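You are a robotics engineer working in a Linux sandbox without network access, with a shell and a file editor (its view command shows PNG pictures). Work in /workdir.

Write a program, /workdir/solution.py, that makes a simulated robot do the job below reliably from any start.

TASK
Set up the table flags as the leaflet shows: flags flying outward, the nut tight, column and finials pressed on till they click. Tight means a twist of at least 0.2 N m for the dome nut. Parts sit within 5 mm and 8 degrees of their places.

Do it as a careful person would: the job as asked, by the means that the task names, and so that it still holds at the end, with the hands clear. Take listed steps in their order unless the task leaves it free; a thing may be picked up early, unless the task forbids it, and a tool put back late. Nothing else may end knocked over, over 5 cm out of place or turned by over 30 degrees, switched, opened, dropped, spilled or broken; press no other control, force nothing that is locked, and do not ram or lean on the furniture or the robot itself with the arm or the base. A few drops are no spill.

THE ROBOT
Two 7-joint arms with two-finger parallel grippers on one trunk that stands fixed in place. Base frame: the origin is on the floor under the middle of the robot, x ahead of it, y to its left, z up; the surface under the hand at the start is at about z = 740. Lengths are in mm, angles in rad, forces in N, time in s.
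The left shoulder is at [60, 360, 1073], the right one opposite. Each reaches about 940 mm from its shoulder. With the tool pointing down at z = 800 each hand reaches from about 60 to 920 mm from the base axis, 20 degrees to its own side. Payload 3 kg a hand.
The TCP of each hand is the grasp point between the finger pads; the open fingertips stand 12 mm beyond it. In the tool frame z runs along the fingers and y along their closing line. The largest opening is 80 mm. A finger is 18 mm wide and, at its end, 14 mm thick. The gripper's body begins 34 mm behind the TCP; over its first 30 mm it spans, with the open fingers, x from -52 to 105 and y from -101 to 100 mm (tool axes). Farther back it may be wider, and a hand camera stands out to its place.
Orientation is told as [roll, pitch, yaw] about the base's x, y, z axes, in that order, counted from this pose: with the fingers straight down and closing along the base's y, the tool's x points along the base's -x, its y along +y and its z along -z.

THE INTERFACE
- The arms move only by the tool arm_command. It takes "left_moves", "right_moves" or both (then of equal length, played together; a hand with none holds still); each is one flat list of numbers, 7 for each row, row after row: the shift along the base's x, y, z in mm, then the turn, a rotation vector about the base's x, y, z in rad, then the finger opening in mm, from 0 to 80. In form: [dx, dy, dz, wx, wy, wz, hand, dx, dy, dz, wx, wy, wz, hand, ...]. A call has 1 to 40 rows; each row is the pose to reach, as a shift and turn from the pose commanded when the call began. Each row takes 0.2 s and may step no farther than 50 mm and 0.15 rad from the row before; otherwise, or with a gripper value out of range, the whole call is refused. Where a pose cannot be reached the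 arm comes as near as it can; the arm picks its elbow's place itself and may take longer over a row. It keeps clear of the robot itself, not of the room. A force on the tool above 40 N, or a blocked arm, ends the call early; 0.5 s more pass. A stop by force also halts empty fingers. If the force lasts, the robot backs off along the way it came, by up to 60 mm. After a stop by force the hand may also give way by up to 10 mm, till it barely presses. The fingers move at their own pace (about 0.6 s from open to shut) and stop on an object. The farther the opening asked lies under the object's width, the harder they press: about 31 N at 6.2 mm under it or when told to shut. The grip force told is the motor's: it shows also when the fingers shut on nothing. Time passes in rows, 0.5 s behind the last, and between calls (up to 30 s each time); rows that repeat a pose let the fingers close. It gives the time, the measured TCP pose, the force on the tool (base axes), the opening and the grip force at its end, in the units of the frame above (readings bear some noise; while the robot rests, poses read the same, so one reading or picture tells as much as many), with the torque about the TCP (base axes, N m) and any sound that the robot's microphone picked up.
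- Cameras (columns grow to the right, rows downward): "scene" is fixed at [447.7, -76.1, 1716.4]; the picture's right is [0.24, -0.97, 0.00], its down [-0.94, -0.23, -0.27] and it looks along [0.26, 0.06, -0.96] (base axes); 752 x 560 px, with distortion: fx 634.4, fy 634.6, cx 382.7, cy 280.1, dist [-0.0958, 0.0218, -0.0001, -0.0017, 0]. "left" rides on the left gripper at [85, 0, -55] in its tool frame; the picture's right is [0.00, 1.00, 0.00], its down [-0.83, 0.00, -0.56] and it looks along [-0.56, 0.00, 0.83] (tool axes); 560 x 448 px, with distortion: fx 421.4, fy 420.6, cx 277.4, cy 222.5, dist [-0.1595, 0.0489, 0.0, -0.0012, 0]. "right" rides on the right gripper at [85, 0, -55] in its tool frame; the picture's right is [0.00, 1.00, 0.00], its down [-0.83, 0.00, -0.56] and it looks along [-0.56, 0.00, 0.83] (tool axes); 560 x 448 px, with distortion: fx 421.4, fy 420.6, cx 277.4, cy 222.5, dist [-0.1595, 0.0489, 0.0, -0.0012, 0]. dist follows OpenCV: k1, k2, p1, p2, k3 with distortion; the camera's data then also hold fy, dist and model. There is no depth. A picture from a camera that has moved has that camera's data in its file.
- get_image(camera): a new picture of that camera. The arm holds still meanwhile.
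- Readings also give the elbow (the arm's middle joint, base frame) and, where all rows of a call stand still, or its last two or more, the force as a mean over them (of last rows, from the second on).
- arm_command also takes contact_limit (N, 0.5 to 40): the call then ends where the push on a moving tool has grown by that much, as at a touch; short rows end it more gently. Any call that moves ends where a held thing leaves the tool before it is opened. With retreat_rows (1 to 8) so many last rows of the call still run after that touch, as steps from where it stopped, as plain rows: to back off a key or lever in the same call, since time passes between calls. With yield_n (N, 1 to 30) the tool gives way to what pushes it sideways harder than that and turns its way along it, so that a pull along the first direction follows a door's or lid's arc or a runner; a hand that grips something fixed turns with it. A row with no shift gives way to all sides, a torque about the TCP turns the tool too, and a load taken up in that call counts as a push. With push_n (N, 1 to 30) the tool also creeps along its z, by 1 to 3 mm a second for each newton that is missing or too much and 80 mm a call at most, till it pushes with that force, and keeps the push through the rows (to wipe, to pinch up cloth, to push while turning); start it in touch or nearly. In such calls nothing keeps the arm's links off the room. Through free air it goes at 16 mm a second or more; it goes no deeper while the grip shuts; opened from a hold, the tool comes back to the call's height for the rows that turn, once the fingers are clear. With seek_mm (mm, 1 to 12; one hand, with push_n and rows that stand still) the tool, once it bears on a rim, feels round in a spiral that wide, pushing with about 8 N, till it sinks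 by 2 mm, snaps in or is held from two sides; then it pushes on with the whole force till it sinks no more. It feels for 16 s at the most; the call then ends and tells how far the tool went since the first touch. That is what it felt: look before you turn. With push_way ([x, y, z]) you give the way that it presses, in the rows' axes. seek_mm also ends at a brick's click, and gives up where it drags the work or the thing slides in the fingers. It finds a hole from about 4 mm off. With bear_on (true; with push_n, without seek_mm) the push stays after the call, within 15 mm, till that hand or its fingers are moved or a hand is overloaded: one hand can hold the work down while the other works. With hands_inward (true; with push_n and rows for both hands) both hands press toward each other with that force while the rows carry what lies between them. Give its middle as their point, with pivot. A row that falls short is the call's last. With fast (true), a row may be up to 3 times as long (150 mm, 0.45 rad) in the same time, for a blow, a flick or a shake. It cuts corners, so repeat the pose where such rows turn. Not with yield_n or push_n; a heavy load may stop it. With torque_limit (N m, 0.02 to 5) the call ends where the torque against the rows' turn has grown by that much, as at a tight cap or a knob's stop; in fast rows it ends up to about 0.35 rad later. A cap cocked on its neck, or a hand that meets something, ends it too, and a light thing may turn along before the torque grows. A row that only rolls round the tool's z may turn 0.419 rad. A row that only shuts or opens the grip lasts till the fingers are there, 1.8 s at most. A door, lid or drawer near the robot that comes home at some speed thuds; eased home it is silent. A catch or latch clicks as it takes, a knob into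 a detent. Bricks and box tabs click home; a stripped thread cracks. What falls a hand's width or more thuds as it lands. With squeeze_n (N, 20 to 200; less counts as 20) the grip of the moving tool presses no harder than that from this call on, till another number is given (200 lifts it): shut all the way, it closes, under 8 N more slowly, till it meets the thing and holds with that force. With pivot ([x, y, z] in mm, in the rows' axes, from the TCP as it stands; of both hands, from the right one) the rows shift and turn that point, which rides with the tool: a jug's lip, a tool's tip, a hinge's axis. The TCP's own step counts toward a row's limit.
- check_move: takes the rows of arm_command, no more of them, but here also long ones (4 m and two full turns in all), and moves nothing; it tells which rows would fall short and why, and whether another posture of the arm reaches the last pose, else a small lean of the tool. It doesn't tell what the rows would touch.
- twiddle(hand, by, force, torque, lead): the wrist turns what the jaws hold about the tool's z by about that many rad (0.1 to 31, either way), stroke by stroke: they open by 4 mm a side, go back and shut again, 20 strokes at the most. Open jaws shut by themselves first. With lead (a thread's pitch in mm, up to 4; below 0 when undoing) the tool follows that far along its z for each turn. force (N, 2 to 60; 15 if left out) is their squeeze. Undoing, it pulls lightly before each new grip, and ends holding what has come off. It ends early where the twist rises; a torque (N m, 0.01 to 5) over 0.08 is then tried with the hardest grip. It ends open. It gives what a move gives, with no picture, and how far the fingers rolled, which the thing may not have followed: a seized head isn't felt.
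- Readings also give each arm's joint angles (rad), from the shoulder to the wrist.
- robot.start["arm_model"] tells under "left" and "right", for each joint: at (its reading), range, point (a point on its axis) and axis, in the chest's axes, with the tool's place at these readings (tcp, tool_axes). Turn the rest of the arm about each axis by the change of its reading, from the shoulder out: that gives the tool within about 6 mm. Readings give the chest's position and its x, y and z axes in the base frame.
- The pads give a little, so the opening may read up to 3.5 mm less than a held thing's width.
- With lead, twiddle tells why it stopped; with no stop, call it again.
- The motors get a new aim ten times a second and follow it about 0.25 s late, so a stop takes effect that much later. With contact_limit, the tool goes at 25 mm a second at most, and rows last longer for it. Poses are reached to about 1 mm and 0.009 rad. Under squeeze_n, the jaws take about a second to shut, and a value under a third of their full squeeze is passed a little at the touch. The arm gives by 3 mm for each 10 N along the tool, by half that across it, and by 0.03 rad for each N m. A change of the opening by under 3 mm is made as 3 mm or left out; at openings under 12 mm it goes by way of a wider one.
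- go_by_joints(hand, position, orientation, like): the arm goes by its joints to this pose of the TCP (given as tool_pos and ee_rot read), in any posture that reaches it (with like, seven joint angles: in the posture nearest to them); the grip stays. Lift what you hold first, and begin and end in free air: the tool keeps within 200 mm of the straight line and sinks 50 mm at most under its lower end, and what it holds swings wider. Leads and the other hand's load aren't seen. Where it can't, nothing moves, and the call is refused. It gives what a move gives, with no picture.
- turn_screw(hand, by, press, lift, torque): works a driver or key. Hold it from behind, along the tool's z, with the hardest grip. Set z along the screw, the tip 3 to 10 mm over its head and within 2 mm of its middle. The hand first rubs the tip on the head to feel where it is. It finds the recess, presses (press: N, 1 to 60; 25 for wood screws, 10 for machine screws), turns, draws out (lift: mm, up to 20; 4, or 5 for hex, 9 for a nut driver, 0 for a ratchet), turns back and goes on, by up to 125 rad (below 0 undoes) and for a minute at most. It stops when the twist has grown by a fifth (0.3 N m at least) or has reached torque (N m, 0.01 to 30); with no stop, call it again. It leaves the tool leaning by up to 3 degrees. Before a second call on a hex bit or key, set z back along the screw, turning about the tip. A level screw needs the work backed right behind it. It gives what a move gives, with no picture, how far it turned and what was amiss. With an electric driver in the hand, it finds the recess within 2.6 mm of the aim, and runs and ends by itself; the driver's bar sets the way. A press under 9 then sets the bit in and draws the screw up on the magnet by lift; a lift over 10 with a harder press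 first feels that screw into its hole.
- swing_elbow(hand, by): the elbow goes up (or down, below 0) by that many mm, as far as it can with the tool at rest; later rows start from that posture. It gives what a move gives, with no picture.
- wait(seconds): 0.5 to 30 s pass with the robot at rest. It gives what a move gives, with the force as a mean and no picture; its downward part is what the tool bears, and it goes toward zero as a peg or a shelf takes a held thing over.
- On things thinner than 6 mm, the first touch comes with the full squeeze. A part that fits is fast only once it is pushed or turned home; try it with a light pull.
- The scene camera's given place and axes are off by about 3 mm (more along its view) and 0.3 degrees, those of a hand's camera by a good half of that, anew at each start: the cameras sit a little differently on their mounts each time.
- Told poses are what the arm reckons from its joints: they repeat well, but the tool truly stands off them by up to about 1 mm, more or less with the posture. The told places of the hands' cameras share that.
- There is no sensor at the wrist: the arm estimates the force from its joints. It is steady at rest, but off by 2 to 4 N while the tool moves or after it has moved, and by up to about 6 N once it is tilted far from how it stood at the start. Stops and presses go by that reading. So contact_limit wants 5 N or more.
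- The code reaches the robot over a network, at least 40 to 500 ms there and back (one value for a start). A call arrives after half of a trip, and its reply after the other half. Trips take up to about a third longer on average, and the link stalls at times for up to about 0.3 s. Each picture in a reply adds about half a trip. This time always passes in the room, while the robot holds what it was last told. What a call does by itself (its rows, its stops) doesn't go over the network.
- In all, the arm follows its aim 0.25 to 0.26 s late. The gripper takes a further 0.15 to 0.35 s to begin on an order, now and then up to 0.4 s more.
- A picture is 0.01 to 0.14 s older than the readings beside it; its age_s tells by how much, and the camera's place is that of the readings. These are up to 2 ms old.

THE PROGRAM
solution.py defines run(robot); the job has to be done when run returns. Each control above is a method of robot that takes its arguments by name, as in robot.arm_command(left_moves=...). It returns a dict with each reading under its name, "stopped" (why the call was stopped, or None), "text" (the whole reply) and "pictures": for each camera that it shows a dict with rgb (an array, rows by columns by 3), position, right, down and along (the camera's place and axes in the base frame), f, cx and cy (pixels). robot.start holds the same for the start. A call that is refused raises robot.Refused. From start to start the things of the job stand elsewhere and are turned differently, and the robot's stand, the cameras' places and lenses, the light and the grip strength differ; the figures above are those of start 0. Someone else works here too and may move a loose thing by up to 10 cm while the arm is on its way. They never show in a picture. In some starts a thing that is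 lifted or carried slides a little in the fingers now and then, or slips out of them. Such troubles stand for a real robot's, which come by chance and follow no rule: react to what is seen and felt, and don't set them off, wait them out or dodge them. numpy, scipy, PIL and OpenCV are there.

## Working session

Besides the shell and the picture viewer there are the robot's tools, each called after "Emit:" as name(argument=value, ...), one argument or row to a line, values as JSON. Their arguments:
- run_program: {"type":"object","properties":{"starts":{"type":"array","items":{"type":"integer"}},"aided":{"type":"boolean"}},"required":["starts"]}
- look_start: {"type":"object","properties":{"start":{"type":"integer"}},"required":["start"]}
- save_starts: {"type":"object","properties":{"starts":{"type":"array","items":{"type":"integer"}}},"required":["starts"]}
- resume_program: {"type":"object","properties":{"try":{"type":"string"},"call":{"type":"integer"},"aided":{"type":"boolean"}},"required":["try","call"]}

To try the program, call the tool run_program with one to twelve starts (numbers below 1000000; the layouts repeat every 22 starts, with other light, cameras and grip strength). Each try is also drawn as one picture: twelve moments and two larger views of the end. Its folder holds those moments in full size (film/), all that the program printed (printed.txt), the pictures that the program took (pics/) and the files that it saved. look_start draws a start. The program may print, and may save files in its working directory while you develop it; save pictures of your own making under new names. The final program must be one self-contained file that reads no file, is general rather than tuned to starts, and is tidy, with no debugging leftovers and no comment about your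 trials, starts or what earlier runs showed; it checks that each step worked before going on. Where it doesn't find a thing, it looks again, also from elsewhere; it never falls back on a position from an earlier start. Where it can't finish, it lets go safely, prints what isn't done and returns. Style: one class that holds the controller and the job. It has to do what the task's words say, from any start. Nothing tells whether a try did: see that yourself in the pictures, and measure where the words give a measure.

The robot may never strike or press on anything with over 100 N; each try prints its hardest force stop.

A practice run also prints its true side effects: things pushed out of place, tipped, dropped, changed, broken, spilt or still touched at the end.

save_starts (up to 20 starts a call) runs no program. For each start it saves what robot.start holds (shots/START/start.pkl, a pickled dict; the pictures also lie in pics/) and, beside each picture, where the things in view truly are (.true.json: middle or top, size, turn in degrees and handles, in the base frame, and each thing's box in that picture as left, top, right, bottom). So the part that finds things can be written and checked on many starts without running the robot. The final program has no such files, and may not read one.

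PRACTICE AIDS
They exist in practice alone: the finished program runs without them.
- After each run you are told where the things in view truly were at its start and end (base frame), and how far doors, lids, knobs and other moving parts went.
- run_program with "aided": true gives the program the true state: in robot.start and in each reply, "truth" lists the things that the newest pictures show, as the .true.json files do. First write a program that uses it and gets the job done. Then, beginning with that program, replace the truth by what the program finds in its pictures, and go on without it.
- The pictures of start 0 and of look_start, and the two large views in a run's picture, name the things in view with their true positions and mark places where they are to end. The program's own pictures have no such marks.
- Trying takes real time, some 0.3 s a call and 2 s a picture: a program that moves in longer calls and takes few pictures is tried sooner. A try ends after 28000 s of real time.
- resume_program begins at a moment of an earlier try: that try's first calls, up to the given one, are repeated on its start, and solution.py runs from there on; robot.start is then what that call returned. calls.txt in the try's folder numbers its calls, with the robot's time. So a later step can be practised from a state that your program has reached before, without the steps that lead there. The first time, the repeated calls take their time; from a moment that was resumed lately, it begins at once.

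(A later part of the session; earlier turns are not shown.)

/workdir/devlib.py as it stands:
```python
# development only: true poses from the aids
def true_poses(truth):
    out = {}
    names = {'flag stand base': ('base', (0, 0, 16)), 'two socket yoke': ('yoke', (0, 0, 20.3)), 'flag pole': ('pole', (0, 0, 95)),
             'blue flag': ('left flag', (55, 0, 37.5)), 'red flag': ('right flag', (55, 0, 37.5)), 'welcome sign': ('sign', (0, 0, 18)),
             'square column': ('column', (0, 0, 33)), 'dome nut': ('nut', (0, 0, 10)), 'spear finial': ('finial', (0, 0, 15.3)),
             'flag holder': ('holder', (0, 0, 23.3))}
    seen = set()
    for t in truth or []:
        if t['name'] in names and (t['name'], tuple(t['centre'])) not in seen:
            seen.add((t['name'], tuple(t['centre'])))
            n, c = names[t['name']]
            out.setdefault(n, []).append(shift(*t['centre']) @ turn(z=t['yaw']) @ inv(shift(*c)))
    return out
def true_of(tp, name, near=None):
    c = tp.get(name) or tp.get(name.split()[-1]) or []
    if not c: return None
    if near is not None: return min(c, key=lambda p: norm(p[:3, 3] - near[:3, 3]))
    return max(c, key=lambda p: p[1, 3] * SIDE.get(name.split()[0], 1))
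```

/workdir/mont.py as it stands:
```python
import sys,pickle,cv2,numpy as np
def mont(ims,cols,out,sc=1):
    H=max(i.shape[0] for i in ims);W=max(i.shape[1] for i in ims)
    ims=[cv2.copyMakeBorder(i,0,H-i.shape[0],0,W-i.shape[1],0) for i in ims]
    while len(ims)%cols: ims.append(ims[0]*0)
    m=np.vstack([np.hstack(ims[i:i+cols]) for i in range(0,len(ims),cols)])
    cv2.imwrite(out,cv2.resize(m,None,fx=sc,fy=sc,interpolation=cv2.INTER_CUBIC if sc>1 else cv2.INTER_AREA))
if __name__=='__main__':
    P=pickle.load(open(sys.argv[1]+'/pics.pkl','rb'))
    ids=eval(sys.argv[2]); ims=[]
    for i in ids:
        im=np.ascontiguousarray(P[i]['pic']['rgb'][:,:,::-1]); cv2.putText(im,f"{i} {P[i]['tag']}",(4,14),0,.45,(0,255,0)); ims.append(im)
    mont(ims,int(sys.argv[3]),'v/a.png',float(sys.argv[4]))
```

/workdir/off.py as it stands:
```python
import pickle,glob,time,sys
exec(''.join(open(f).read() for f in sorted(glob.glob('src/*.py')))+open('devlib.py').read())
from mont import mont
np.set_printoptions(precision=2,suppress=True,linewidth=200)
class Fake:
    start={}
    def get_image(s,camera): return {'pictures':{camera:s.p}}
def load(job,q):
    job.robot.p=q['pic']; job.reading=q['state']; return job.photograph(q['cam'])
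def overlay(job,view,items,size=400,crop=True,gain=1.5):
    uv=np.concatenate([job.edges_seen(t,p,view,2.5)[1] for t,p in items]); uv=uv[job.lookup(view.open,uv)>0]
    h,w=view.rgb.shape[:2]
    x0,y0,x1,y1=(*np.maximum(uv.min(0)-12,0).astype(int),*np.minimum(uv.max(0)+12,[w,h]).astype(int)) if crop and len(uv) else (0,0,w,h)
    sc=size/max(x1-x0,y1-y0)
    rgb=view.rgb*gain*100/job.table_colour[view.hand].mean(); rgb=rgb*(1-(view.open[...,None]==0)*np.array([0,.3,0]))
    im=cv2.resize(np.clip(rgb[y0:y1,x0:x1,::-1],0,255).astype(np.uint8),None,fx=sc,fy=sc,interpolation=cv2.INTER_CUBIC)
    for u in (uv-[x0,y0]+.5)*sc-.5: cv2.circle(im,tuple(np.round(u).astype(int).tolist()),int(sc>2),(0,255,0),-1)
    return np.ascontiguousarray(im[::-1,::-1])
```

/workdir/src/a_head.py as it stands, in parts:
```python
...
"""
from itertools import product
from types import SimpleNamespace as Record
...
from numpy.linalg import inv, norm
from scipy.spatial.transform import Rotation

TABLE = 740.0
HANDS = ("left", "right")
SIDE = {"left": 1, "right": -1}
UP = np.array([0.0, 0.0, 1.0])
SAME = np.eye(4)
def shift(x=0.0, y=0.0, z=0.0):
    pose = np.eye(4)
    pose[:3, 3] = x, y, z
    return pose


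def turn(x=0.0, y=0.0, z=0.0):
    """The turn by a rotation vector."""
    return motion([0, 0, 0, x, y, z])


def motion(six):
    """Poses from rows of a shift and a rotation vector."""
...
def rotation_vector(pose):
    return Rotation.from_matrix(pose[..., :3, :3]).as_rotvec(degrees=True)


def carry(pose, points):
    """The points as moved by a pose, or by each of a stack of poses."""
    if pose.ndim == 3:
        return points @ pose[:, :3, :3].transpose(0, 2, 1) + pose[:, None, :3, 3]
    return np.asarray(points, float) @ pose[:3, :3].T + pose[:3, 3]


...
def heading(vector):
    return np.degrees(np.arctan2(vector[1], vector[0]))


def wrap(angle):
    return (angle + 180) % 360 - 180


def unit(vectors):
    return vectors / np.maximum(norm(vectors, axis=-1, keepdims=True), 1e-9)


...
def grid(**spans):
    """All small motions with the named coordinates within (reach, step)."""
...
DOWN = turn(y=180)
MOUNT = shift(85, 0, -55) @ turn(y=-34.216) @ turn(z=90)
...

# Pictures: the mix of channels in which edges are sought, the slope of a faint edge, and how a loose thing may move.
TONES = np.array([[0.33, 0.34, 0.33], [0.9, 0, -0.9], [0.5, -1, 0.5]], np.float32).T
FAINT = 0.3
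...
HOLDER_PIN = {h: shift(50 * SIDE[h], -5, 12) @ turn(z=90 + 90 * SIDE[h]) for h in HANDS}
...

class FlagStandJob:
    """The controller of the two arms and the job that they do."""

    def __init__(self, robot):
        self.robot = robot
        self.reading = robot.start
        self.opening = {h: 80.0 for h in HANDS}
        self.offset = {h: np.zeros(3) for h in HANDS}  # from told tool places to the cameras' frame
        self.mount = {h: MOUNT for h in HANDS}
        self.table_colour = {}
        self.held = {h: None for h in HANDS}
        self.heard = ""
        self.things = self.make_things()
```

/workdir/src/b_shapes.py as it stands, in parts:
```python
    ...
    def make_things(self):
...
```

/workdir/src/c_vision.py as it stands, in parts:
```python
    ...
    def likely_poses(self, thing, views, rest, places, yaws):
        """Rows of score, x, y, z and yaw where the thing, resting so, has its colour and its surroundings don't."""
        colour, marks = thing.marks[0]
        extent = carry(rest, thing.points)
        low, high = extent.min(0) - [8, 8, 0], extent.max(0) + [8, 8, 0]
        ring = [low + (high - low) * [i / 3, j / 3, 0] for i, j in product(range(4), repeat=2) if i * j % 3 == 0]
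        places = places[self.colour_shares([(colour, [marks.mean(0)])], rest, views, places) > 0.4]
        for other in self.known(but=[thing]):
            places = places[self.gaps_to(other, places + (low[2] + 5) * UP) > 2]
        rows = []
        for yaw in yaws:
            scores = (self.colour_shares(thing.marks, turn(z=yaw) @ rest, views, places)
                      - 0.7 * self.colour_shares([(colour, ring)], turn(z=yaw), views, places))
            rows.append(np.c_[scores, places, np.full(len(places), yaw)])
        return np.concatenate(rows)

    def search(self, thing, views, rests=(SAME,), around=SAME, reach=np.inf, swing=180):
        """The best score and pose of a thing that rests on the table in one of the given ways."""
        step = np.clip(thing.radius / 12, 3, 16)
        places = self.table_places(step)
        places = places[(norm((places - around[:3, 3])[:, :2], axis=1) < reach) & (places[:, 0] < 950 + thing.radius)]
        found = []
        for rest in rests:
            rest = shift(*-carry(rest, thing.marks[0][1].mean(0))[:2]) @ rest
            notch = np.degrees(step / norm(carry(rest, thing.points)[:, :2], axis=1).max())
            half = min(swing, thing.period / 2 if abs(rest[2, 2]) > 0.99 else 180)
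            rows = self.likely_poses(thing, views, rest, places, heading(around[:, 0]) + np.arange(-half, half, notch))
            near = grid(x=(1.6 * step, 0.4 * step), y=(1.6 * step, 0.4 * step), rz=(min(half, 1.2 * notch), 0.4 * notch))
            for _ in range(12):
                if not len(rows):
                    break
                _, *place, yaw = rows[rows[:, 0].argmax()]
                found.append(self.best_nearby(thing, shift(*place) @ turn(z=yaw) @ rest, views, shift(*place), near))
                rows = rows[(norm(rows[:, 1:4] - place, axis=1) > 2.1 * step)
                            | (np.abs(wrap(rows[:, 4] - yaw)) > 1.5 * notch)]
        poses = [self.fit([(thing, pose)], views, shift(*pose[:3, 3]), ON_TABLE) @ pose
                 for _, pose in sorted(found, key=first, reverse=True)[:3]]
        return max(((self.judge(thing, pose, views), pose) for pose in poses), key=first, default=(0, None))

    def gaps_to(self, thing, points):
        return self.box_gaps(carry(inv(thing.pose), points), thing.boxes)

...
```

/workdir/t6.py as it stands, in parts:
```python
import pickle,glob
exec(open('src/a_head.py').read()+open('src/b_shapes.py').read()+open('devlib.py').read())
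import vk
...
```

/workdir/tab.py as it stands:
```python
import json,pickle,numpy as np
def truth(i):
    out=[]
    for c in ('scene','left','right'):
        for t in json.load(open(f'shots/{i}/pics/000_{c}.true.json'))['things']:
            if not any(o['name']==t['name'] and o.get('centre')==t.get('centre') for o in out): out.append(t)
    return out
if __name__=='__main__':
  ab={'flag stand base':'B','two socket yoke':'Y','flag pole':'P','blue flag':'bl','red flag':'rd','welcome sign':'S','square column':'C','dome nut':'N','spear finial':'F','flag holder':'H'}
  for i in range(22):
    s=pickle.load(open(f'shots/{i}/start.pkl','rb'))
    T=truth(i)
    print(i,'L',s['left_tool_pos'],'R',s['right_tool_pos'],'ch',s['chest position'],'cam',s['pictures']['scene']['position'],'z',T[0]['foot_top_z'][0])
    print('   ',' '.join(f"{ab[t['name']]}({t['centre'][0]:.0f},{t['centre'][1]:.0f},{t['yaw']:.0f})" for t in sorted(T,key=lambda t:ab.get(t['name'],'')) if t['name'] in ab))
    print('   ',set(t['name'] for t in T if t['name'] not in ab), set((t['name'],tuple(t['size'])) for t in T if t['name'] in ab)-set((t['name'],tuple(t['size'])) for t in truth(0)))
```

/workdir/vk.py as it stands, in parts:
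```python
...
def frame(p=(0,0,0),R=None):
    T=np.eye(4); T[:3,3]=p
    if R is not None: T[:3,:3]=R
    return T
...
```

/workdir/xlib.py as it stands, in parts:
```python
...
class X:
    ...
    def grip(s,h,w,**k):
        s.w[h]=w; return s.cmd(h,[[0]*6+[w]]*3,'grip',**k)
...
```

View /workdir/v/a.png

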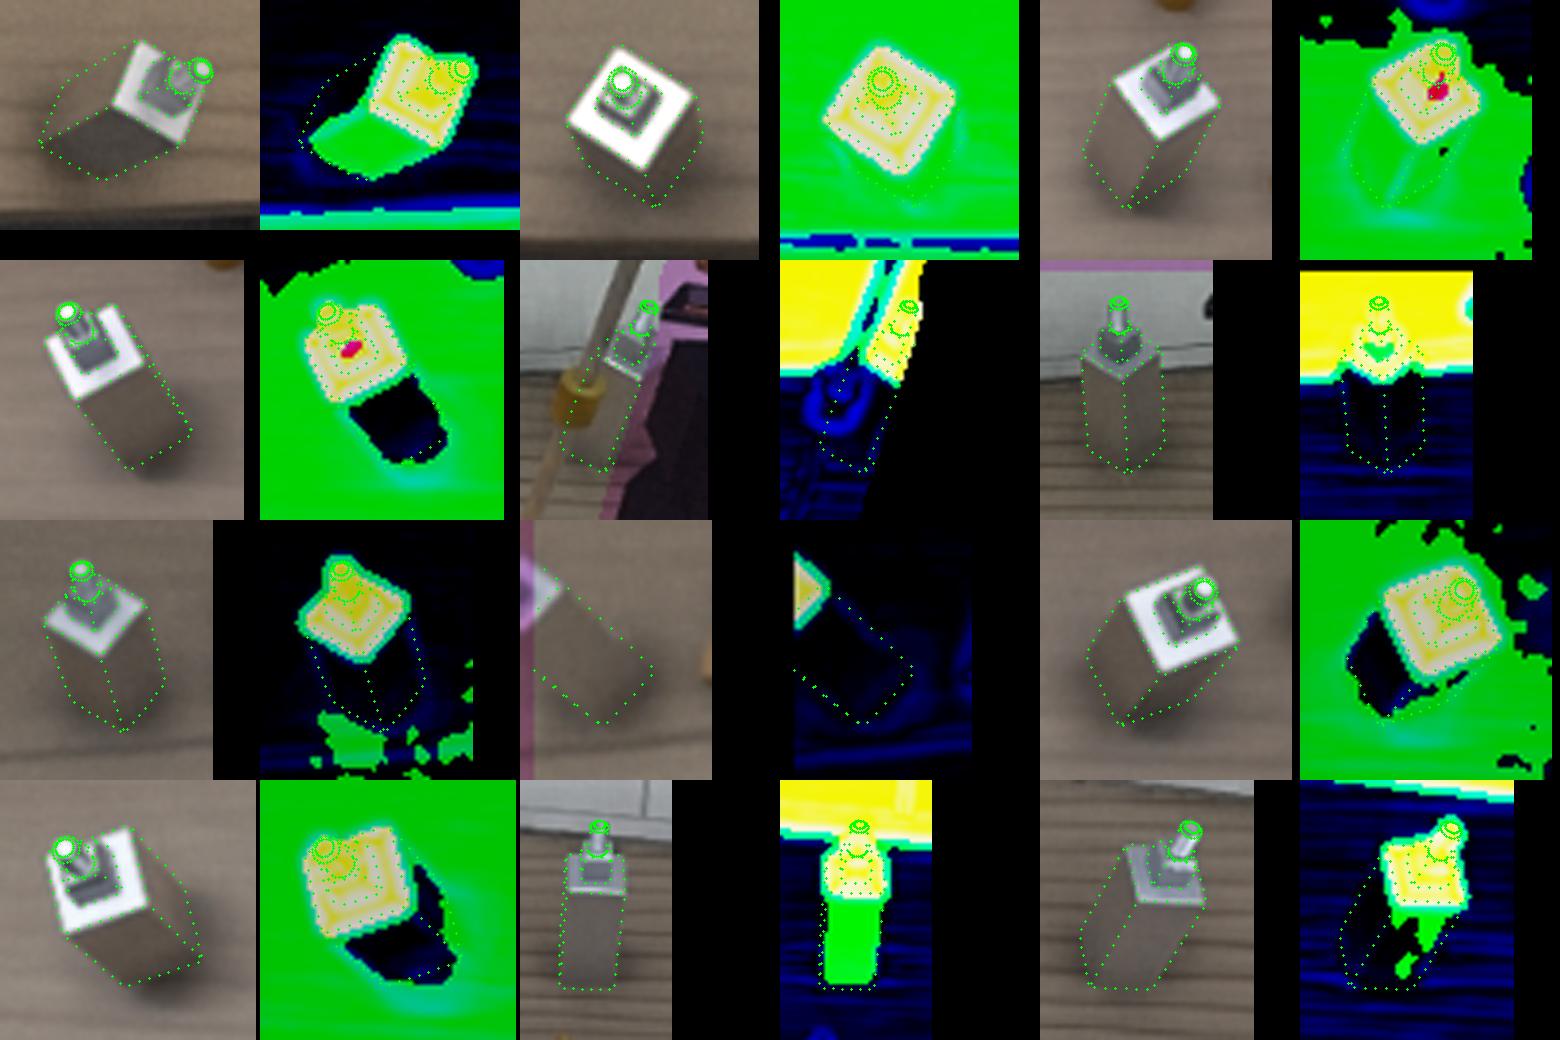

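```bash
cd /workdir && for r in 005 007 008 009 010 011; do echo == $r; cut -c1-210 runs/${r}_start0/printed.txt | grep -v "^\[(" | tail -28; done; tail -22 runs/011_start0/calls.txt | cut -c1-200
```

```text
== 005
PIC 8 right yoke held
 t 68.5 right [624.7, -220.0, 1023.4] [-0.002, 0.002, -1.145] F [-2.3, 0.4, 0.5] M [-0.03, -0.2, 0.06] w 19.6 31.1 STOP None
     ['stops so far: 1, the hardest at 40 N']
 t 69.9 right [624.9, -219.9, 1023.4] [0.0, 0.0, -1.145] F [-2.1, 0.2, 0.6] M [-0.03, -0.2, 0.07] w 19.6 30.9 STOP None
     ['stops so far: 1, the hardest at 40 N']
 t 74.3 right [721.9, -69.1, 1035.9] [0.0, 0.0, 1.162] F [0.3, 1.0, -0.6] M [-0.03, -0.02, 0.12] w 19.6 31.2 STOP None
     ['stops so far: 1, the hardest at 40 N']
 t 76.0 right [722.7, -69.5, 843.0] [0.002, -0.005, 1.171] F [-0.3, 1.3, -0.8] M [-0.19, -0.07, 0.05] w 19.6 31.3 STOP None
     ['stops so far: 1, the hardest at 40 N']
 t 76.9 right [721.4, -69.6, 840.9] [-0.002, 0.005, 1.171] F [-0.3, 1.3, -0.5] M [-0.17, -0.08, 0.03] w 19.6 31.3 STOP None
     ['stops so far: 1, the hardest at 40 N']
PIC 9 right yoke over
touch t 79.0 right [722.2, -69.8, 824.9] [-0.002, 0.007, 1.17] F [-0.1, -0.8, -0.3] M [-0.24, -0.14, -0.04] w 19.6 31.1 STOP stopped in row 6 (right hand): the force on the tool changed by as much as was asked;
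     ['stops so far: 1, the hardest at 40 N', "stopped in row 6 (right hand): the force on the tool changed by as much as was asked; the commanded pose now lies on the row's line, as far along as the tool got"]
PIC 10 right touch
seek t 97.4 right [718.5, -72.5, 816.0] [-0.003, -0.004, 1.199] F [-0.4, 2.7, 8.0] M [0.13, -0.29, 0.07] w 19.6 31.1 STOP None
     ['the right tool went since the first touch: [-4.0, -2.6, -0.2]', 'stops so far: 1, the hardest at 40 N']
PIC 11 right pushed
grip t 100.1 right [718.5, -72.5, 816.0] [-0.003, -0.004, 1.199] F [-1.3, 0.0, 0.7] M [0.06, -0.24, 0.06] w 49.6 0.0 STOP None
     ['stops so far: 1, the hardest at 40 N']
 t 101.3 right [717.0, -75.5, 871.6] [-0.002, -0.002, 1.213] F [-1.6, -0.5, 0.6] M [0.01, -0.23, -0.01] w 49.6 0.1 STOP None
     ['stops so far: 1, the hardest at 40 N']
PIC 12 right 
[{'name': 'two socket yoke', 'centre': [725.0, -55.0, 824.0], 'size': [120.0, 20.0, 41.0], 'yaw': 69.0, 'tilt': 0, 'foot_top_z': [803.0, 844.0]}]
 t 103.5 right [717.2, -76.0, 1050.9] [0.0, -0.002, 1.213] F [-1.6, 0.0, 0.6] M [-0.13, -0.32, 0.03] w 49.6 0.0 STOP None
     ['stops so far: 1, the hardest at 40 N']
 t 106.2 right [500.1, -349.3, 1049.8] [0.005, 0.004, -0.002] F [-2.2, 0.8, 0.1] M [-0.07, -0.24, 0.11] w 49.6 0.0 STOP None
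     ['stops so far: 1, the hardest at 40 N']
== 007
     ['left hand out of reach, approached as far as the arm can: row 2 (row 2: joint 7 at its end (1 is at the shoulder); short by 0.0 mm and 0.105 rad)']
 t 282.2 left [724.3, -48.3, 828.9] [-0.005, 0.005, 1.702] F [0.9, -3.2, 2.0] M [-0.24, -0.08, -0.07] w 25.2 30.7 STOP None
turn t 283.4 left [724.3, -48.2, 828.9] [-0.005, 0.005, 1.702] F [0.9, -3.2, 2.0] M [-0.23, -0.07, -0.07] w 25.2 30.9 STOP None
     ['left hand out of reach, approached as far as the arm can: row 2 (row 2: joint 7 at its end (1 is at the shoulder); short by 0.0 mm and 0.105 rad)']
 t 284.6 left [724.3, -48.2, 828.9] [-0.005, 0.007, 1.702] F [0.8, -3.2, 1.8] M [-0.24, -0.07, -0.08] w 25.2 30.7 STOP None
PIC 0 left 
[{'name': 'dome nut', 'centre': [725.0, -49.0, 825.0], 'size': [26.0, 26.0, 20.0], 'yaw': 162.0, 'tilt': 0, 'foot_top_z': [815.0, 835.0]}]
PIC 1 left 
[{'name': 'flag stand base', 'centre': [714.0, -45.0, 756.0], 'size': [170.0, 100.0, 32.0], 'yaw': -110.0, 'tilt': 0, 'foot_top_z': [740.0, 772.0]}]
grip t 286.7 left [724.8, -47.1, 829.5] [-0.011, 0.005, 1.701] F [1.0, 0.5, 0.4] M [-0.2, -0.03, -0.04] w 38.0 0.1 STOP None
twiddle t 325.6 left [724.8, -49.9, 829.8] [0.007, -0.003, -1.153] F [0.7, 1.1, 0.9] M [-0.2, -0.02, -0.14] w 39.2 0.0 STOP None
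     ['fingers rolled: 6.004', 'strokes: 4']
 0.9]
right_mean force: [-2.27, 1.03, 0.82]
right_moment: [-0.15, -0.25, 0.03]
right_width: 49.6
right_gripper_force: 0.1
right_joint angles: [-0.365, -0.316, 0.372, 2.443, 0.136, 1.005, -0.086]
right_elbow: [47.2, -323.0, 1396.9]
chest position: [0.1, -0.3, 1073.0]
chest axes: [[1.0, 0.0, 0.0], [0.0, 1.0, 0.0], [0.0, 0.0, 1.0]]
stops so far: 1, the hardest at 40 N
fingers rolled: 6.004
strokes: 4
PIC 2 left 
[{'name': 'dome nut', 'centre': [725.0, -50.0, 825.0], 'size': [26.0, 26.0, 20.0], 'yaw': -6.0, 'tilt': 0, 'foot_top_z': [815.0, 835.0]}]
PIC 3 left 
[{'name': 'flag stand base', 'centre': [714.0, -45.0, 756.0], 'size': [170.0, 100.0, 32.0], 'yaw': -111.0, 'tilt': 0, 'foot_top_z': [740.0, 772.0]}]
== 008
 t 331.6 left [724.7, -50.0, 829.1] [0.002, -0.004, 0.698] F [1.7, 0.9, 1.7] M [-0.18, -0.02, -0.15] w 39.2 0.0 STOP None
 t 332.9 left [724.8, -50.0, 829.2] [0.002, -0.003, 0.696] F [1.7, 0.9, 1.7] M [-0.18, -0.02, -0.15] w 39.2 0.1 STOP None
 t 334.1 left [724.8, -50.0, 829.2] [0.002, -0.003, 0.696] F [1.8, 0.8, 1.7] M [-0.18, -0.02, -0.15] w 39.2 0.0 STOP None
grip t 336.0 left [724.5, -50.3, 829.2] [0.0, 0.005, 0.697] F [-0.8, 0.8, 1.4] M [0.0, 0.11, -0.14] w 24.8 30.7 STOP None
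turn t 337.7 left [724.8, -50.1, 829.2] [0.002, 0.005, 0.674] F [-2.4, 2.0, 1.6] M [-0.14, 0.09, -0.01] w 24.8 31.0 STOP None
turn t 339.3 left [725.2, -50.0, 829.2] [0.0, 0.002, 0.644] F [0.5, 1.6, 1.0] M [-0.22, 0.01, 0.13] w 24.8 31.3 STOP None
PIC 0 left 
turn t 341.4 left [725.2, -50.0, 829.2] [0.002, 0.0, 0.613] F [1.2, 1.2, 1.0] M [-0.37, 0.12, 0.11] w 24.8 30.7 STOP None
turn t 343.1 left [725.1, -50.0, 829.2] [-0.002, 0.002, 0.585] F [1.2, 0.7, 1.0] M [-0.33, 0.13, 0.16] w 24.8 30.6 STOP None
PIC 1 left 
turn t 345.0 left [725.2, -50.0, 829.2] [-0.002, 0.004, 0.557] F [-0.1, 0.9, 0.3] M [-0.3, 0.05, 0.2] w 24.8 30.9 STOP None
turn t 346.7 left [725.1, -50.0, 829.2] [-0.001, 0.003, 0.529] F [0.7, 0.2, 0.6] M [-0.2, 0.15, 0.21] w 24.8 31.1 STOP None
PIC 2 left 
turn t 348.7 left [725.2, -49.9, 829.2] [-0.002, 0.005, 0.496] F [1.8, 0.7, 0.1] M [-0.2, 0.22, 0.17] w 24.8 31.3 STOP None
turn t 350.4 left [725.2, -49.9, 829.3] [0.002, 0.005, 0.464] F [0.5, 0.3, 0.4] M [-0.14, 0.08, 0.08] w 24.8 31.5 STOP None
PIC 3 left 
grip t 352.1 left [725.2, -49.8, 829.3] [0.001, 0.005, 0.454] F [0.7, 0.3, 0.3] M [-0.12, 0.1, -0.16] w 38.8 0.0 STOP None
grip t 353.7 left [725.2, -49.8, 829.3] [0.001, 0.005, 0.454] F [0.8, 0.0, 0.2] M [-0.1, 0.11, -0.17] w 24.8 31.1 STOP None
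push t 355.2 left [725.4, -50.0, 829.2] [0.0, 0.004, 0.457] F [-6.4, 4.7, 14.8] M [0.03, 0.18, -0.13] w 24.8 30.9 STOP None
turn t 358.7 left [725.9, -49.9, 827.1] [0.0, -0.004, 0.328] F [0.1, 0.5, 2.6] M [-0.06, 0.11, -0.05] w 25.2 31.5 STOP stopped in row 8 (left hand): the torque grew by the amount asked; the commanded pose is no
 t 360.0 left [725.8, -49.9, 827.1] [0.0, -0.004, 0.328] F [0.9, -0.4, 1.0] M [-0.05, 0.11, -0.07] w 25.2 30.7 STOP None
PIC 4 left 
grip t 361.7 left [725.8, -49.9, 827.1] [0.0, -0.004, 0.328] F [1.0, -0.7, 1.1] M [-0.05, 0.11, -0.08] w 39.2 0.1 STOP None
 t 363.4 left [725.7, -50.0, 876.6] [0.0, -0.002, 0.328] F [1.4, 0.2, 0.5] M [-0.18, 0.12, -0.2] w 39.2 0.0 STOP None
== 009
 t 366.0 left [724.7, -49.4, 1060.2] [0.0, -0.002, 0.328] F [1.5, -0.4, 0.6] M [-0.09, -0.05, -0.24] w 39.2 0.0 STOP 
     ['left hand out of reach, approached as far as the arm can: row 10 (row 10: the arm is stretched; short by 13.0 mm and 0.0 rad)']
grip t 381.1 left [808.5, 89.4, 918.6] [0.004, 0.0, 0.002] F [0.9, 1.0, 1.3] M [-0.2, -0.02, -0.09] w 5.6 30.8 STOP 
err [ 1.38482043 -1.14915644  0.11938387]
touch t 396.6 left [756.1, 23.1, 972.2] [-0.211, 0.0, -0.377] F [1.7, 1.2, 2.0] M [-0.08, 0.01, -0.01] w 5.6 31.4 STOP stopped in row 16 (left hand): the force on the tool changed by as much as 
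depth 32.87396777309661
grip t 398.6 left [756.1, 23.1, 972.1] [-0.211, 0.0, -0.377] F [1.4, 0.7, 1.6] M [-0.12, 0.05, -0.01] w 40.4 0.1 STOP 
grip t 415.4 right [821.7, -202.6, 918.0] [0.002, 0.004, 0.0] F [-2.1, 0.5, 0.4] M [-0.11, -0.28, 0.05] w 5.2 31.1 STOP 
err [-1.52462113 -1.54377648 -0.42407846]
touch t 431.0 right [695.9, -124.9, 970.8] [0.213, -0.005, -0.379] F [-1.1, 0.6, 0.0] M [0.04, -0.35, 0.06] w 5.6 31.3 STOP stopped in row 16 (right hand): the force on the tool changed by as much as
depth 33.89517397261778
grip t 433.0 right [695.9, -124.8, 970.8] [0.213, -0.007, -0.379] F [-1.5, 0.0, 0.1] M [-0.02, -0.29, 0.06] w 40.4 0.0 STOP 
== 010
grip t 508.6 left [755.9, 26.0, 970.7] [-0.002, -0.49, -1.941] F [0.5, 1.2, -0.3] M [-0.24, -0.07, -0.03] w 39.6 0.0 STOP 
grip t 532.4 right [767.0, -201.2, 818.0] [-0.002, -0.26, 1.658] F [-0.1, 0.9, 1.4] M [-0.04, -0.12, 0.08] w 11.6 30.9 STOP 
touch t 549.5 right [696.4, -126.6, 970.9] [-0.005, -0.487, 1.196] F [-1.1, -0.7, 2.2] M [-0.01, -0.14, 0.12] w 11.6 31.0 STOP stopped in row 25 (right hand): the force on the tool changed by as much as
depth 89.344987993941
grip t 551.1 right [696.3, -126.5, 970.9] [-0.005, -0.485, 1.196] F [-0.9, -0.7, 2.0] M [-0.01, -0.13, 0.13] w 39.6 0.0 STOP 
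grip t 569.0 left [634.1, 97.3, 754.7] [-0.002, -0.001, -0.002] F [2.4, 0.8, 1.2] M [-0.27, 0.06, -0.07] w 12.8 31.3 STOP 
touch t 582.2 left [758.3, 32.0, 998.5] [-0.227, -0.007, -0.375] F [2.4, 0.9, 1.7] M [-0.09, 0.12, -0.1] w 12.8 31.3 STOP stopped in row 11 (left hand): the force on the tool changed by as much as 
depth 10.099561715322535
press t 583.5 left [758.6, 32.2, 998.3] [-0.232, 0.0, -0.375] F [2.3, 1.5, 3.2] M [-0.21, 0.05, -0.13] w 12.8 30.6 STOP 
press t 584.8 left [758.2, 32.3, 998.2] [-0.232, -0.001, -0.373] F [3.1, 1.5, 4.8] M [-0.16, 0.12, -0.16] w 12.8 30.6 STOP 
press t 586.0 left [758.3, 32.3, 998.1] [-0.232, -0.003, -0.373] F [3.1, 1.7, 8.1] M [-0.13, 0.15, -0.15] w 12.8 31.3 STOP 
press t 587.3 left [758.7, 32.0, 998.1] [-0.232, -0.005, -0.373] F [3.6, 2.1, 10.1] M [-0.12, 0.23, -0.16] w 12.8 31.2 STOP 
press t 588.6 left [759.3, 32.2, 997.9] [-0.232, -0.005, -0.373] F [2.8, 2.6, 11.2] M [-0.25, 0.16, -0.17] w 12.8 31.0 STOP 
press t 589.9 left [759.3, 32.1, 997.9] [-0.232, -0.007, -0.373] F [3.0, 3.1, 13.9] M [-0.24, 0.15, -0.15] w 12.8 31.4 STOP 
back t 591.2 left [758.6, 32.5, 997.9] [-0.232, -0.004, -0.373] F [2.9, 1.3, 8.0] M [-0.18, 0.15, -0.17] w 12.8 31.2 STOP 
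grip t 593.3 left [758.6, 32.4, 998.1] [-0.232, -0.004, -0.373] F [2.6, 0.7, 1.5] M [-0.2, 0.12, -0.18] w 40.0 0.1 STOP 
grip t 609.2 right [571.2, -263.2, 755.2] [0.003, 0.002, 0.005] F [-2.1, 0.0, 1.4] M [0.0, -0.33, 0.11] w 12.8 30.6 STOP 
touch t 622.3 right [694.0, -132.4, 999.3] [0.232, 0.005, -0.375] F [-1.2, 0.7, 1.3] M [0.01, -0.21, 0.01] w 12.8 31.1 STOP stopped in row 11 (right hand): the force on the tool changed by as much as
depth 9.261079749546326
press t 623.6 right [694.0, -132.5, 999.2] [0.232, 0.004, -0.377] F [-1.3, 0.5, 3.8] M [0.0, -0.2, 0.0] w 12.8 31.0 STOP 
press t 624.9 right [694.3, -132.8, 999.1] [0.234, 0.004, -0.377] F [-1.7, 0.4, 5.6] M [-0.02, -0.22, 0.0] w 12.8 30.7 STOP 
press t 626.2 right [694.5, -132.5, 999.1] [0.234, 0.002, -0.377] F [-1.8, -0.5, 7.0] M [-0.01, -0.18, 0.0] w 12.8 31.0 STOP 
press t 627.4 right [694.8, -132.2, 998.8] [0.236, 0.002, -0.377] F [-1.3, -1.2, 10.9] M [-0.09, -0.03, 0.08] w 12.8 30.8 STOP 
press t 628.7 right [695.3, -132.2, 998.7] [0.236, 0.0, -0.377] F [-1.6, -1.3, 12.6] M [-0.05, -0.08, 0.03] w 12.8 31.1 STOP 
press t 630.0 right [694.8, -131.9, 997.7] [0.236, 0.0, -0.377] F [-2.4, -2.5, 14.3] M [-0.11, -0.14, 0.05] w 12.4 30.9 STOP 
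     ['heard: snap']
back t 631.3 right [694.0, -132.7, 997.6] [0.232, 0.004, -0.377] F [-1.0, -0.1, 6.1] M [-0.18, -0.13, 0.06] w 12.4 31.2 STOP 
grip t 633.4 right [694.0, -132.6, 997.7] [0.23, 0.005, -0.375] F [-0.7, 0.8, 0.7] M [-0.12, -0.14, 0.01] w 39.6 0.1 STOP 
== 011
grip t 654.4 left [717.2, 154.3, 791.9] [0.002, -0.001, -1.766] F [2.1, 0.3, 2.2] M [-0.22, 0.17, -0.13] w 5.2 31.5 STOP 
touch t 669.4 left [683.8, -33.2, 800.7] [-0.004, 0.002, -1.95] F [0.9, 1.3, -0.1] M [-0.23, 0.0, -0.07] w 5.2 30.5 STOP stopped in row 9 (left hand): the force on the tool changed by as much as w
grip t 671.4 left [683.1, -33.6, 801.1] [0.002, 0.0, -1.949] F [-4.1, 3.2, 2.2] M [-0.33, -0.26, -0.1] w 19.2 0.1 STOP 
291 649.7 s get_image
292 651.5 s arm_command
293 652.8 s arm_command
294 654.4 s arm_command
295 654.6 s get_image
296 656.4 s arm_command
297 658.7 s arm_command
298 661.0 s arm_command
299 663.3 s arm_command
300 665.0 s arm_command
301 666.3 s arm_command
302 666.4 s get_image
303 666.7 s get_image
304 669.4 s arm_command
305 669.6 s get_image
306 671.4 s arm_command
307 673.2 s arm_command
308 673.4 s get_image
309 675.7 s arm_command
310 680.6 s arm_command
311 680.8 s get_image
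312 684.7 s arm_command
```

```bash
cd /workdir && python3 - <<'EOF'
s=open('src/c_vision.py').read()
a=s.index('    def gaps_to')
s=s[:a].rstrip()+'\n'
s=s.replace('''        ring = [low + (high - low) * [i / 3, j / 3, 0] for i, j in product(range(4), repeat=2) if i * j % 3 == 0]
''','''        level = max(carry(rest, marks)[:, 2].min() - 5, low[2]) if thing.radius < 50 else low[2]
        ring = [(*(low + (high - low) * [i / 3, j / 3, 0])[:2], level)
                for i, j in product(range(4), repeat=2) if i * j % 3 == 0]
''')
s=s.replace('''        return np.concatenate(rows)
''','''        rows = np.concatenate(rows)
        return rows[rows[:, 0] > rows[:, 0].max(initial=0) - 0.25]
''')
s=s.replace("for _ in range(12):\n                if not len(rows)","for _ in range(12 if thing.radius > 50 else 60):\n                if not len(rows)")
open('src/c_vision.py','w').write(s)

s=open('src/a_head.py').read()
s=s.replace("from itertools import product","from heapq import heappop, heappush\nfrom itertools import product")
s=s.replace('''
# Pictures:''','''
# Boxes round the left hand (the right one is its mirror image) and balls round its wrist, in the tool's frame.
HAND_BOXES = np.array([[[-22, -104, -60], [22, 104, -34]], [[-32, -104, -100], [32, 104, -60]],
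                       [[-52, -16, -66], [-20, 16, -34]], [[66, -18, -88], [112, 18, -40]],
                       [[20, -18, -100], [90, 18, -60]], [[-35, 0, -150], [35, 92, -100]],
                       [[-20, -85, -126], [20, 0, -100]]], float)
WRIST_BALLS = np.array([[0, 0, z] for z in (-120, -150, -180, -210, -250)], float)
SHOULDER = {h: np.array([60.0, 360 * SIDE[h], 1073]) for h in HANDS}
UPPER_ARM, FOREARM, WRIST_BACK, WRIST_ASIDE = 326.6, 392.8, 207, 88
PARK = {h: shift(380, 360 * SIDE[h], 1090) @ DOWN for h in HANDS}

# Pictures:''')
s=s.replace('''

class FlagStandJob''','''
# How each kind of part is held and put in: its width between the pads, where it is gripped, the opening on the way
# to it, how far above its seat it can first touch, and under which height it has gone in.
HANDLING = {"base": Record(width=10, spots=[(0, 12, 31.5)], opening=34),
            "column": Record(width=20, spots=[(0, 0, 37)], opening=46, mouth=14, home=7),
            "yoke": Record(width=20, spots=[(18, 0, 13.5), (-18, 0, 13.5)], opening=44, mouth=21, home=3),
            "nut": Record(width=25.5, spots=[(0, 0, 13.5)], opening=48, mouth=9, home=7.5),
            "pole": Record(width=6, spots=[(0, 0, 166)], opening=34, mouth=34, home=6),
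            "flag": Record(width=12, spots=[(0, 0, 66)], opening=36, mouth=90, home=6),
            "finial": Record(width=13, spots=[(0, 0, 15)], opening=36, mouth=12, home=6),
            "sign": Record(width=6, spots=[(0, 0, 41)], opening=26, mouth=11, home=6)}


class Mishap(Exception):
    """A step went wrong, and the table has to be looked at again."""


class FlagStandJob''')
a=s.index('        self.reading = robot.start')
s=s[:a]+'''        self.opening = {h: 80.0 for h in HANDS}
        self.offset = {h: np.zeros(3) for h in HANDS}  # from told tool places to those of the cameras
        self.mount = {h: MOUNT for h in HANDS}
        self.held = {h: None for h in HANDS}
        self.tool, self.table_colour = {}, {}
        self.things = self.make_things()
        self.reading, self.heard = None, ""
        self.note(robot.start)
'''
open('src/a_head.py','w').write(s)
EOF
cat > src/d_room.py <<'EOF'

    # ------------------------------------------------------------ room and reach

    def known(self, but=()):
        return [t for t in self.things.values() if t.pose is not None and all(t is not other for other in but)]

    def obstacles(self, but=()):
        """Points on all known things, and on a fence before whatever stands to the left of the kit."""
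        clouds = {t.name: carry(t.pose, t.points) for t in self.known(but)}
        edge = max([450] + [carry(t.pose, t.points)[:, 1].max() + 30 for t in self.known() if t.kind == "holder"])
        fence = np.r_[grid(x=(200, 20), z=(90, 15))[:, :3] + [820, edge, TABLE + 90],
                      grid(x=(200, 20), y=(80, 20))[:, :3] + [820, edge + 80, TABLE + 180]]
        return np.concatenate([fence, *clouds.values()])

    @staticmethod
    def finger_boxes(width):
        half = width / 2
        boxes = np.array([[[-9.5, half, -7], [9.5, half + 14, 12]], [[-12, half, -34], [12, half + 27, -7]]])
        return np.r_[boxes, np.sort(boxes * [1, -1, 1], axis=1)]

    @staticmethod
    def box_gaps(points, boxes):
        """How far each point is from the nearest of the boxes; below 0 inside."""
        out = np.maximum(boxes[:, None, 0] - points, points - boxes[:, None, 1])
        return (norm(np.maximum(out, 0), axis=2) + np.minimum(out.max(2), 0)).min(0)

    def gaps_to(self, thing, points):
        return self.box_gaps(carry(inv(thing.pose), points), thing.boxes)

    def least_gap(self, boxes, pose, points, most=30):
        """How near the points come to the boxes at this pose, or most if they stay farther off."""
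        points = carry(inv(pose), points)
        for axis, (low, high) in enumerate(zip(boxes[:, 0].min(0) - most, boxes[:, 1].max(0) + most)):
            points = points[(points[:, axis] > low) & (points[:, axis] < high)]
        return self.box_gaps(points, boxes).min(initial=most)

    @staticmethod
    def attitude(hand, tool):
        """The tool's lean from straight down as a rotation vector, its yaw as the wrist counts it, and its bearing."""
        axis = np.cross(-UP, tool[:3, 2])
        lean = unit(axis) * np.degrees(np.arctan2(norm(axis), -tool[2, 2]))
        bearing = heading(tool[:3, 3] - SHOULDER[hand])
        middle = bearing - 45 * SIDE[hand]
        return lean, middle + wrap(heading(-(turn(*-lean) @ tool)[:, 0]) - middle), bearing

    def way(self, hand, start, goal):
        """The way between two poses as a function of its shares, with its length and its angle."""
        (lean, yaw, _), (end_lean, end_yaw, _) = self.attitude(hand, start), self.attitude(hand, goal)
        span = np.r_[goal[:3, 3] - start[:3, 3], end_lean - lean]

        def at(share):
            return motion(np.r_[start[:3, 3], lean] + share * span) @ turn(z=yaw + share * (end_yaw - yaw)) @ DOWN
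        return at, norm(span[:3]), norm(span[3:]) + abs(end_yaw - yaw)

    @staticmethod
    def posture(hand, tool):
        """Where wrist and elbow are for a pose of the tool, with the elbow up, and how the wrist is bent."""
        flange = carry(tool, [0, 0, -WRIST_BACK]) - SHOULDER[hand]
        out = unit(flange * [1, 1, 0])
        across = np.array([-out[1], out[0], 0])
        tilt = np.arctan2(tool[:3, 2] @ out, -tool[2, 2])
        wrist = flange - WRIST_ASIDE * (np.cos(tilt) * out + np.sin(tilt) * UP)
        stretch = norm(wrist)
        cosine = (UPPER_ARM ** 2 + stretch ** 2 - FOREARM ** 2) / (2 * UPPER_ARM * stretch)
        rise = np.arcsin(wrist[2] / stretch) + np.arccos(np.clip(cosine, -1, 1))
        elbow = UPPER_ARM * (np.cos(rise) * out + np.sin(rise) * UP)
        bend = np.degrees(np.arctan2((wrist - elbow) @ out, (elbow - wrist)[2]) - tilt) - 12
        return Record(wrist=wrist + SHOULDER[hand], elbow=elbow + SHOULDER[hand], inward=-SIDE[hand] * across,
                      stretch=stretch, bend=bend, sideways=abs(np.degrees(np.arcsin(tool[:3, 2] @ across))))

    def strain(self, hand, tool, slack=0):
        """How awkward a pose is for the arm; infinite if it is out of reach."""
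        arm = self.posture(hand, tool)
        _, yaw, bearing = self.attitude(hand, tool)
        if not (230 < arm.stretch < 700 + slack and arm.bend > -15 - slack
                and arm.sideways < np.clip(10 + 0.5 * arm.bend, 10, 40) + slack
                and abs(yaw - bearing + 45 * SIDE[hand]) < 148 + slack):
            return np.inf
        return max(0, arm.stretch - 650) / 12 + abs(yaw - bearing) / 90 + arm.sideways / 15

    def clearance(self, hand, tool, width, points, load=None):
        """How near the arm comes to the points or the table; the load is a held thing's boxes and grip."""
        body = np.sort(HAND_BOXES * [1, SIDE[hand], 1], axis=1)
        gaps = [self.least_gap(np.r_[body, self.finger_boxes(width)], tool, points),
                (body * tool[2, :3]).min(1).sum(1).min() + tool[2, 3] - TABLE]
        if load:
            gaps.append(self.least_gap(load[0], tool @ load[1], points))
        arm = self.posture(hand, tool)
        forearm = arm.wrist + np.linspace(0, 0.5, 5)[:, None] * (arm.elbow - arm.wrist)
        balls = np.r_[carry(tool, WRIST_BALLS), forearm, forearm + 75 * arm.inward]
        radii = np.repeat([51, 62, 60], 5)
        high = points[points[:, 2] > balls[:, 2].min() - 90]
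        return min(*gaps, (cdist(high, balls) - radii).min(initial=30))

    def is_free(self, hand, start, goal, gap_at, wanted):
        """Whether the way between two poses is within reach and keeps the wanted gap."""
        at, length, angle = self.way(hand, start, goal)
        sweep = length + 2.2 * angle + 1
        share = 1.0
        while share > 0:
            tool = at(share)
            spare = gap_at(tool) - wanted(tool)
            if spare < 0 or self.strain(hand, tool, slack=10) == np.inf:
                return False
            share -= (spare + max(wanted(tool), 4)) / sweep
        return True

    def route(self, hand, start, goal, width, points, load=None, ceiling=1200):
        """The poses of a short free way to the goal, or None."""
        def gap_at(tool):
            return self.clearance(hand, tool, width, points, load)

        def wanted(tool):
            return min(margin, *(gap - 1.5 + 0.08 * norm((tool - end)[:3, 3]) for end, gap in ends))

        ends = [(end, gap_at(end)) for end in (start, goal)]
        margin = 14 if ceiling > TABLE + 100 else 6
        nodes = [start, goal]
        for end in (start, goal):
            back = unit((SHOULDER[hand] - end[:3, 3]) * [1, 1, 0])
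            levels = [z for z in (end[2, 3], end[2, 3] + 16, 830, 900, 980, 1060, 1130, 1200) if end[2, 3] <= z <= ceiling]
            nodes += [shift(*(z - end[2, 3]) * UP + pull * back) @ end for z, pull in product(levels, (0, 60, 180))][1:]
        queue, done = [(0, 0, [0])], set()
        while queue:
            _, cost, path = heappop(queue)
            here = path[-1]
            if here in done or here and not self.is_free(hand, nodes[path[-2]], nodes[here], gap_at, wanted):
                continue
            if here == 1:
                return [nodes[i] for i in path[1:]]
            done.add(here)
            for i in set(range(len(nodes))) - done:
                further = cost + 30 + norm((nodes[i] - nodes[here])[:3, 3])
                heappush(queue, (further + norm((nodes[i] - goal)[:3, 3]), further, path + [i]))
        return None

    # --------------------------------------------------------------- choosing grips

    @staticmethod
    def spins(thing):
        """The turns that leave the gripped part of a thing as it is."""
        if thing.kind == "base":
            return [SAME]
        return [turn(z=yaw) for yaw in np.arange(0, 360, 360 if thing.kind == "sign" else max(thing.period, 15))]

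    @staticmethod
    def grasps(thing):
        """The ways to hold a thing, each as a cost and the tool's pose in the thing's frame."""
        yaws = {"base": (0, 90, 180, 270), "flag": (0, 180), "sign": (0, 180)}.get(thing.kind, (0,))
        floor = 18 if thing.kind == "base" else 0
        result = []
        for spot, yaw, tilt in product(HANDLING[thing.kind].spots, yaws, range(-50, 51, 10)):
            grasp = shift(*spot) @ shift(z=-5) @ turn(z=yaw) @ turn(y=tilt) @ shift(z=5) @ DOWN
            lowest = carry(grasp, [[9.5, 0, 12], [-9.5, 0, 12]])[:, 2].min()
            result.append((abs(tilt) / 4, shift(z=max(0, floor + 1.5 - lowest)) @ grasp))
        return sorted(result, key=first)

    def easiest(self, hand, thing, poses, grasp, points, lift, bound):
        """The cost and the pose that suit the arm best, if it holds the thing so there and lift mm above."""
        best = bound, None
        handling = HANDLING[thing.kind]
        for pose in poses:
            tool, raised = pose @ grasp, pose @ shift(z=lift) @ grasp
            cost = max(self.strain(hand, tool), self.strain(hand, raised))
            if cost < best[0]:
                gap = min(self.clearance(hand, at, handling.opening, points)
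                          for at in (tool, pose @ shift(z=lift / 2) @ grasp, raised, tool @ shift(z=-45)))
                cost += max(0, 16 - gap) / 2
                if gap > 3 and cost < best[0]:
                    best = cost, pose
        return best

    def plan(self, thing, targets, hands=HANDS, lift=20, grasps=None, ignore=()):
        """The best hand and grip to take a thing from where it is to one of the targets, or None."""
        best = Record(cost=np.inf)
        here, there = self.obstacles([thing]), self.obstacles([thing, *ignore])
        sources = [thing.pose @ spin for spin in self.spins(thing)]
        targets = [target @ spin for target in targets for spin in self.spins(thing)]
        for (cost, grasp), hand in product(grasps or self.grasps(thing), hands):
            taking, source = self.easiest(hand, thing, sources, grasp, here, self.lift_out(thing), best.cost - cost)
            if source is None:
                continue
            putting, target = self.easiest(hand, thing, targets, grasp, there, lift, best.cost - cost - taking)
            if target is not None:
                best = Record(cost=cost + taking + putting, hand=hand, grasp=grasp, source=source, target=target)
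        return best if best.cost < np.inf else None

    @staticmethod
    def lift_out(thing):
        """How far a thing has to be raised to be free of what it stands in."""
        return {"pole": 36, "flag": 46, "sign": 22, "base": 9}.get(thing.kind, 12)
EOF
sed -i 's/^from scipy.spatial.transform/from scipy.spatial.distance import cdist\nfrom scipy.spatial.transform/' src/a_head.py
cat > src/e_move.py <<'EOF'

    # ------------------------------------------------------------------- moving

    def set_tool(self, hand, tool):
        self.tool[hand] = tool
        if self.held[hand]:
            self.held[hand].pose = tool @ self.held[hand].grip

    def note(self, reply):
        """Takes in the readings of a reply."""
        self.reading = reply
        self.heard += "".join(line for line in reply["text"].splitlines() if line.startswith("heard"))
        for hand in HANDS:
            tool = shift(*reply[hand + "_tool_pos"] + self.offset[hand])
            tool[:3, :3] = Rotation.from_euler("xyz", reply[hand + "_ee_rot"]).as_matrix()
            self.set_tool(hand, tool @ DOWN)

    def send(self, hand, poses, **options):
        """Moves the tool through the poses, a row each, and tells whether something stopped it."""
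        start = self.tool[hand]
        rows = [[*(pose - start)[:3, 3], *np.radians(rotation_vector(pose @ inv(start))), self.opening[hand]]
                for pose in poses]
        self.note(self.robot.arm_command(**{hand + "_moves": np.ravel(rows).tolist()}, **options))
        thing = self.held[hand]
        if thing and self.reading[hand + "_width"] < 0.4 * HANDLING[thing.kind].width:
            self.held[hand] = thing.grip = None
            raise Mishap(f"the {thing.name} slipped out of the fingers")
        return bool(self.reading["stopped"])

    def glide(self, hand, goal, pace=1.0):
        """Moves straight to a pose, easing in and out."""
        at, length, angle = self.way(hand, self.tool[hand], goal)
        rows = max(length / 28, angle / 4.8, np.sqrt(length) / 2) / pace
        legs = int(rows // 38) + 1
        eased = 0.5 - 0.5 * np.cos(np.linspace(0, np.pi, int(rows / legs) + 3)[1:])
        for leg in range(legs):
            drift = self.tool[hand] @ inv(at(leg / legs))
            if self.send(hand, [drift @ at((leg + share) / legs) for share in eased]):
                raise Mishap(f"the {hand} arm was stopped on its way")
        if norm((self.tool[hand] - goal)[:3, 3]) > 12:
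            raise Mishap(f"the {hand} arm fell short")

    def feel(self, hand, goal, limit=7, step=2.0):
        """Moves slowly to a pose nearby, and tells whether it touched something on the way."""
        at, length, angle = self.way(hand, self.tool[hand], goal)
        rows = int(min(max(length / step, angle / 3), 39)) + 1
        return self.send(hand, [at((i + 1) / rows) for i in range(rows)], contact_limit=limit)

    def set_fingers(self, hand, opening):
        if opening != self.opening[hand]:
            self.opening[hand] = opening
            self.send(hand, [self.tool[hand]] * 2)

    def travel(self, hand, goal, ceiling=1200):
        """Takes the hand to a pose round all known things, after parking the other hand."""
        other = HANDS[hand == "left"]
        if goal is not PARK[hand] and norm((self.tool[other] - PARK[other])[:3, 3]) > 20:
            self.travel(other, PARK[other])
        thing = self.held[hand]
        path = self.route(hand, self.tool[hand], goal, self.reading[hand + "_width"], self.obstacles([thing]),
                          thing and (thing.boxes, thing.grip), ceiling)
        if path is None:
            raise Mishap(f"the {hand} arm has no free way")
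        for pose in path:
            self.glide(hand, pose, 0.7 if thing else 1)

    def push(self, hand, axis):
        """With what force the tool presses against the axis."""
        return np.dot(self.reading[hand + "_force"], axis)
EOF
cat > lay.py <<'EOF'
from off import *
from tab import truth
def world(i):
    f=Fake(); f.start=pickle.load(open(f'shots/{i}/start.pkl','rb'))
    job=FlagStandJob(f); T=truth(i); tp=true_poses(T)
    for n,t in job.things.items(): t.pose=true_of(tp,n)
    for h in HANDS: job.things[h+' holder'].pose=job.things[h+' flag'].pose@inv(HOLDER_PIN[h])
    L=[t for t in T if t['name']=='leaflet' and t['centre'][1]<400]
    if L: job.things['leaflet'].pose=shift(*L[0]['centre'][:2],740)@turn(z=L[0]['yaw'])
    return job,T
if __name__=='__main__':
    for i in range(22):
        job,T=world(i); print(i,[(t['name'][:8],t['centre'][:2],t['yaw']) for t in T if 'centre' in t and t['name'] in('leaflet','grooved post','thumb nut')])
EOF
python3 lay.py
```

```text
0 [('thumb nu', [655.0, 480.0], 180.0), ('grooved ', [775.0, 481.0], -90.0)]
1 [('grooved ', [775.0, 531.0], -90.0), ('thumb nu', [655.0, 530.0], 180.0)]
2 [('grooved ', [825.0, 481.0], -90.0), ('thumb nu', [705.0, 480.0], 180.0)]
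3 []
4 [('grooved ', [775.0, 631.0], -90.0)]
5 [('grooved ', [775.0, 481.0], -90.0), ('thumb nu', [655.0, 480.0], -180.0), ('grooved ', [775.0, 546.0], -90.0)]
6 [('grooved ', [775.0, 581.0], -90.0), ('thumb nu', [655.0, 580.0], 180.0), ('grooved ', [775.0, 646.0], -90.0)]
7 [('grooved ', [775.0, 581.0], -90.0), ('thumb nu', [655.0, 580.0], 180.0)]
8 [('grooved ', [775.0, 531.0], -90.0), ('thumb nu', [655.0, 530.0], 180.0)]
9 [('grooved ', [825.0, 531.0], -90.0)]
10 [('thumb nu', [655.0, 630.0], 180.0), ('grooved ', [775.0, 631.0], -90.0), ('thumb nu', [655.0, 695.0], 180.0)]
11 [('grooved ', [775.0, 581.0], -90.0)]
12 [('thumb nu', [655.0, 480.0], 180.0), ('grooved ', [775.0, 481.0], -90.0)]
13 [('thumb nu', [655.0, 580.0], 180.0), ('grooved ', [775.0, 581.0], -90.0)]
14 []
15 []
16 []
17 []
18 []
19 []
20 [('thumb nu', [655.0, 480.0], 180.0), ('grooved ', [775.0, 481.0], -90.0)]
21 []
```

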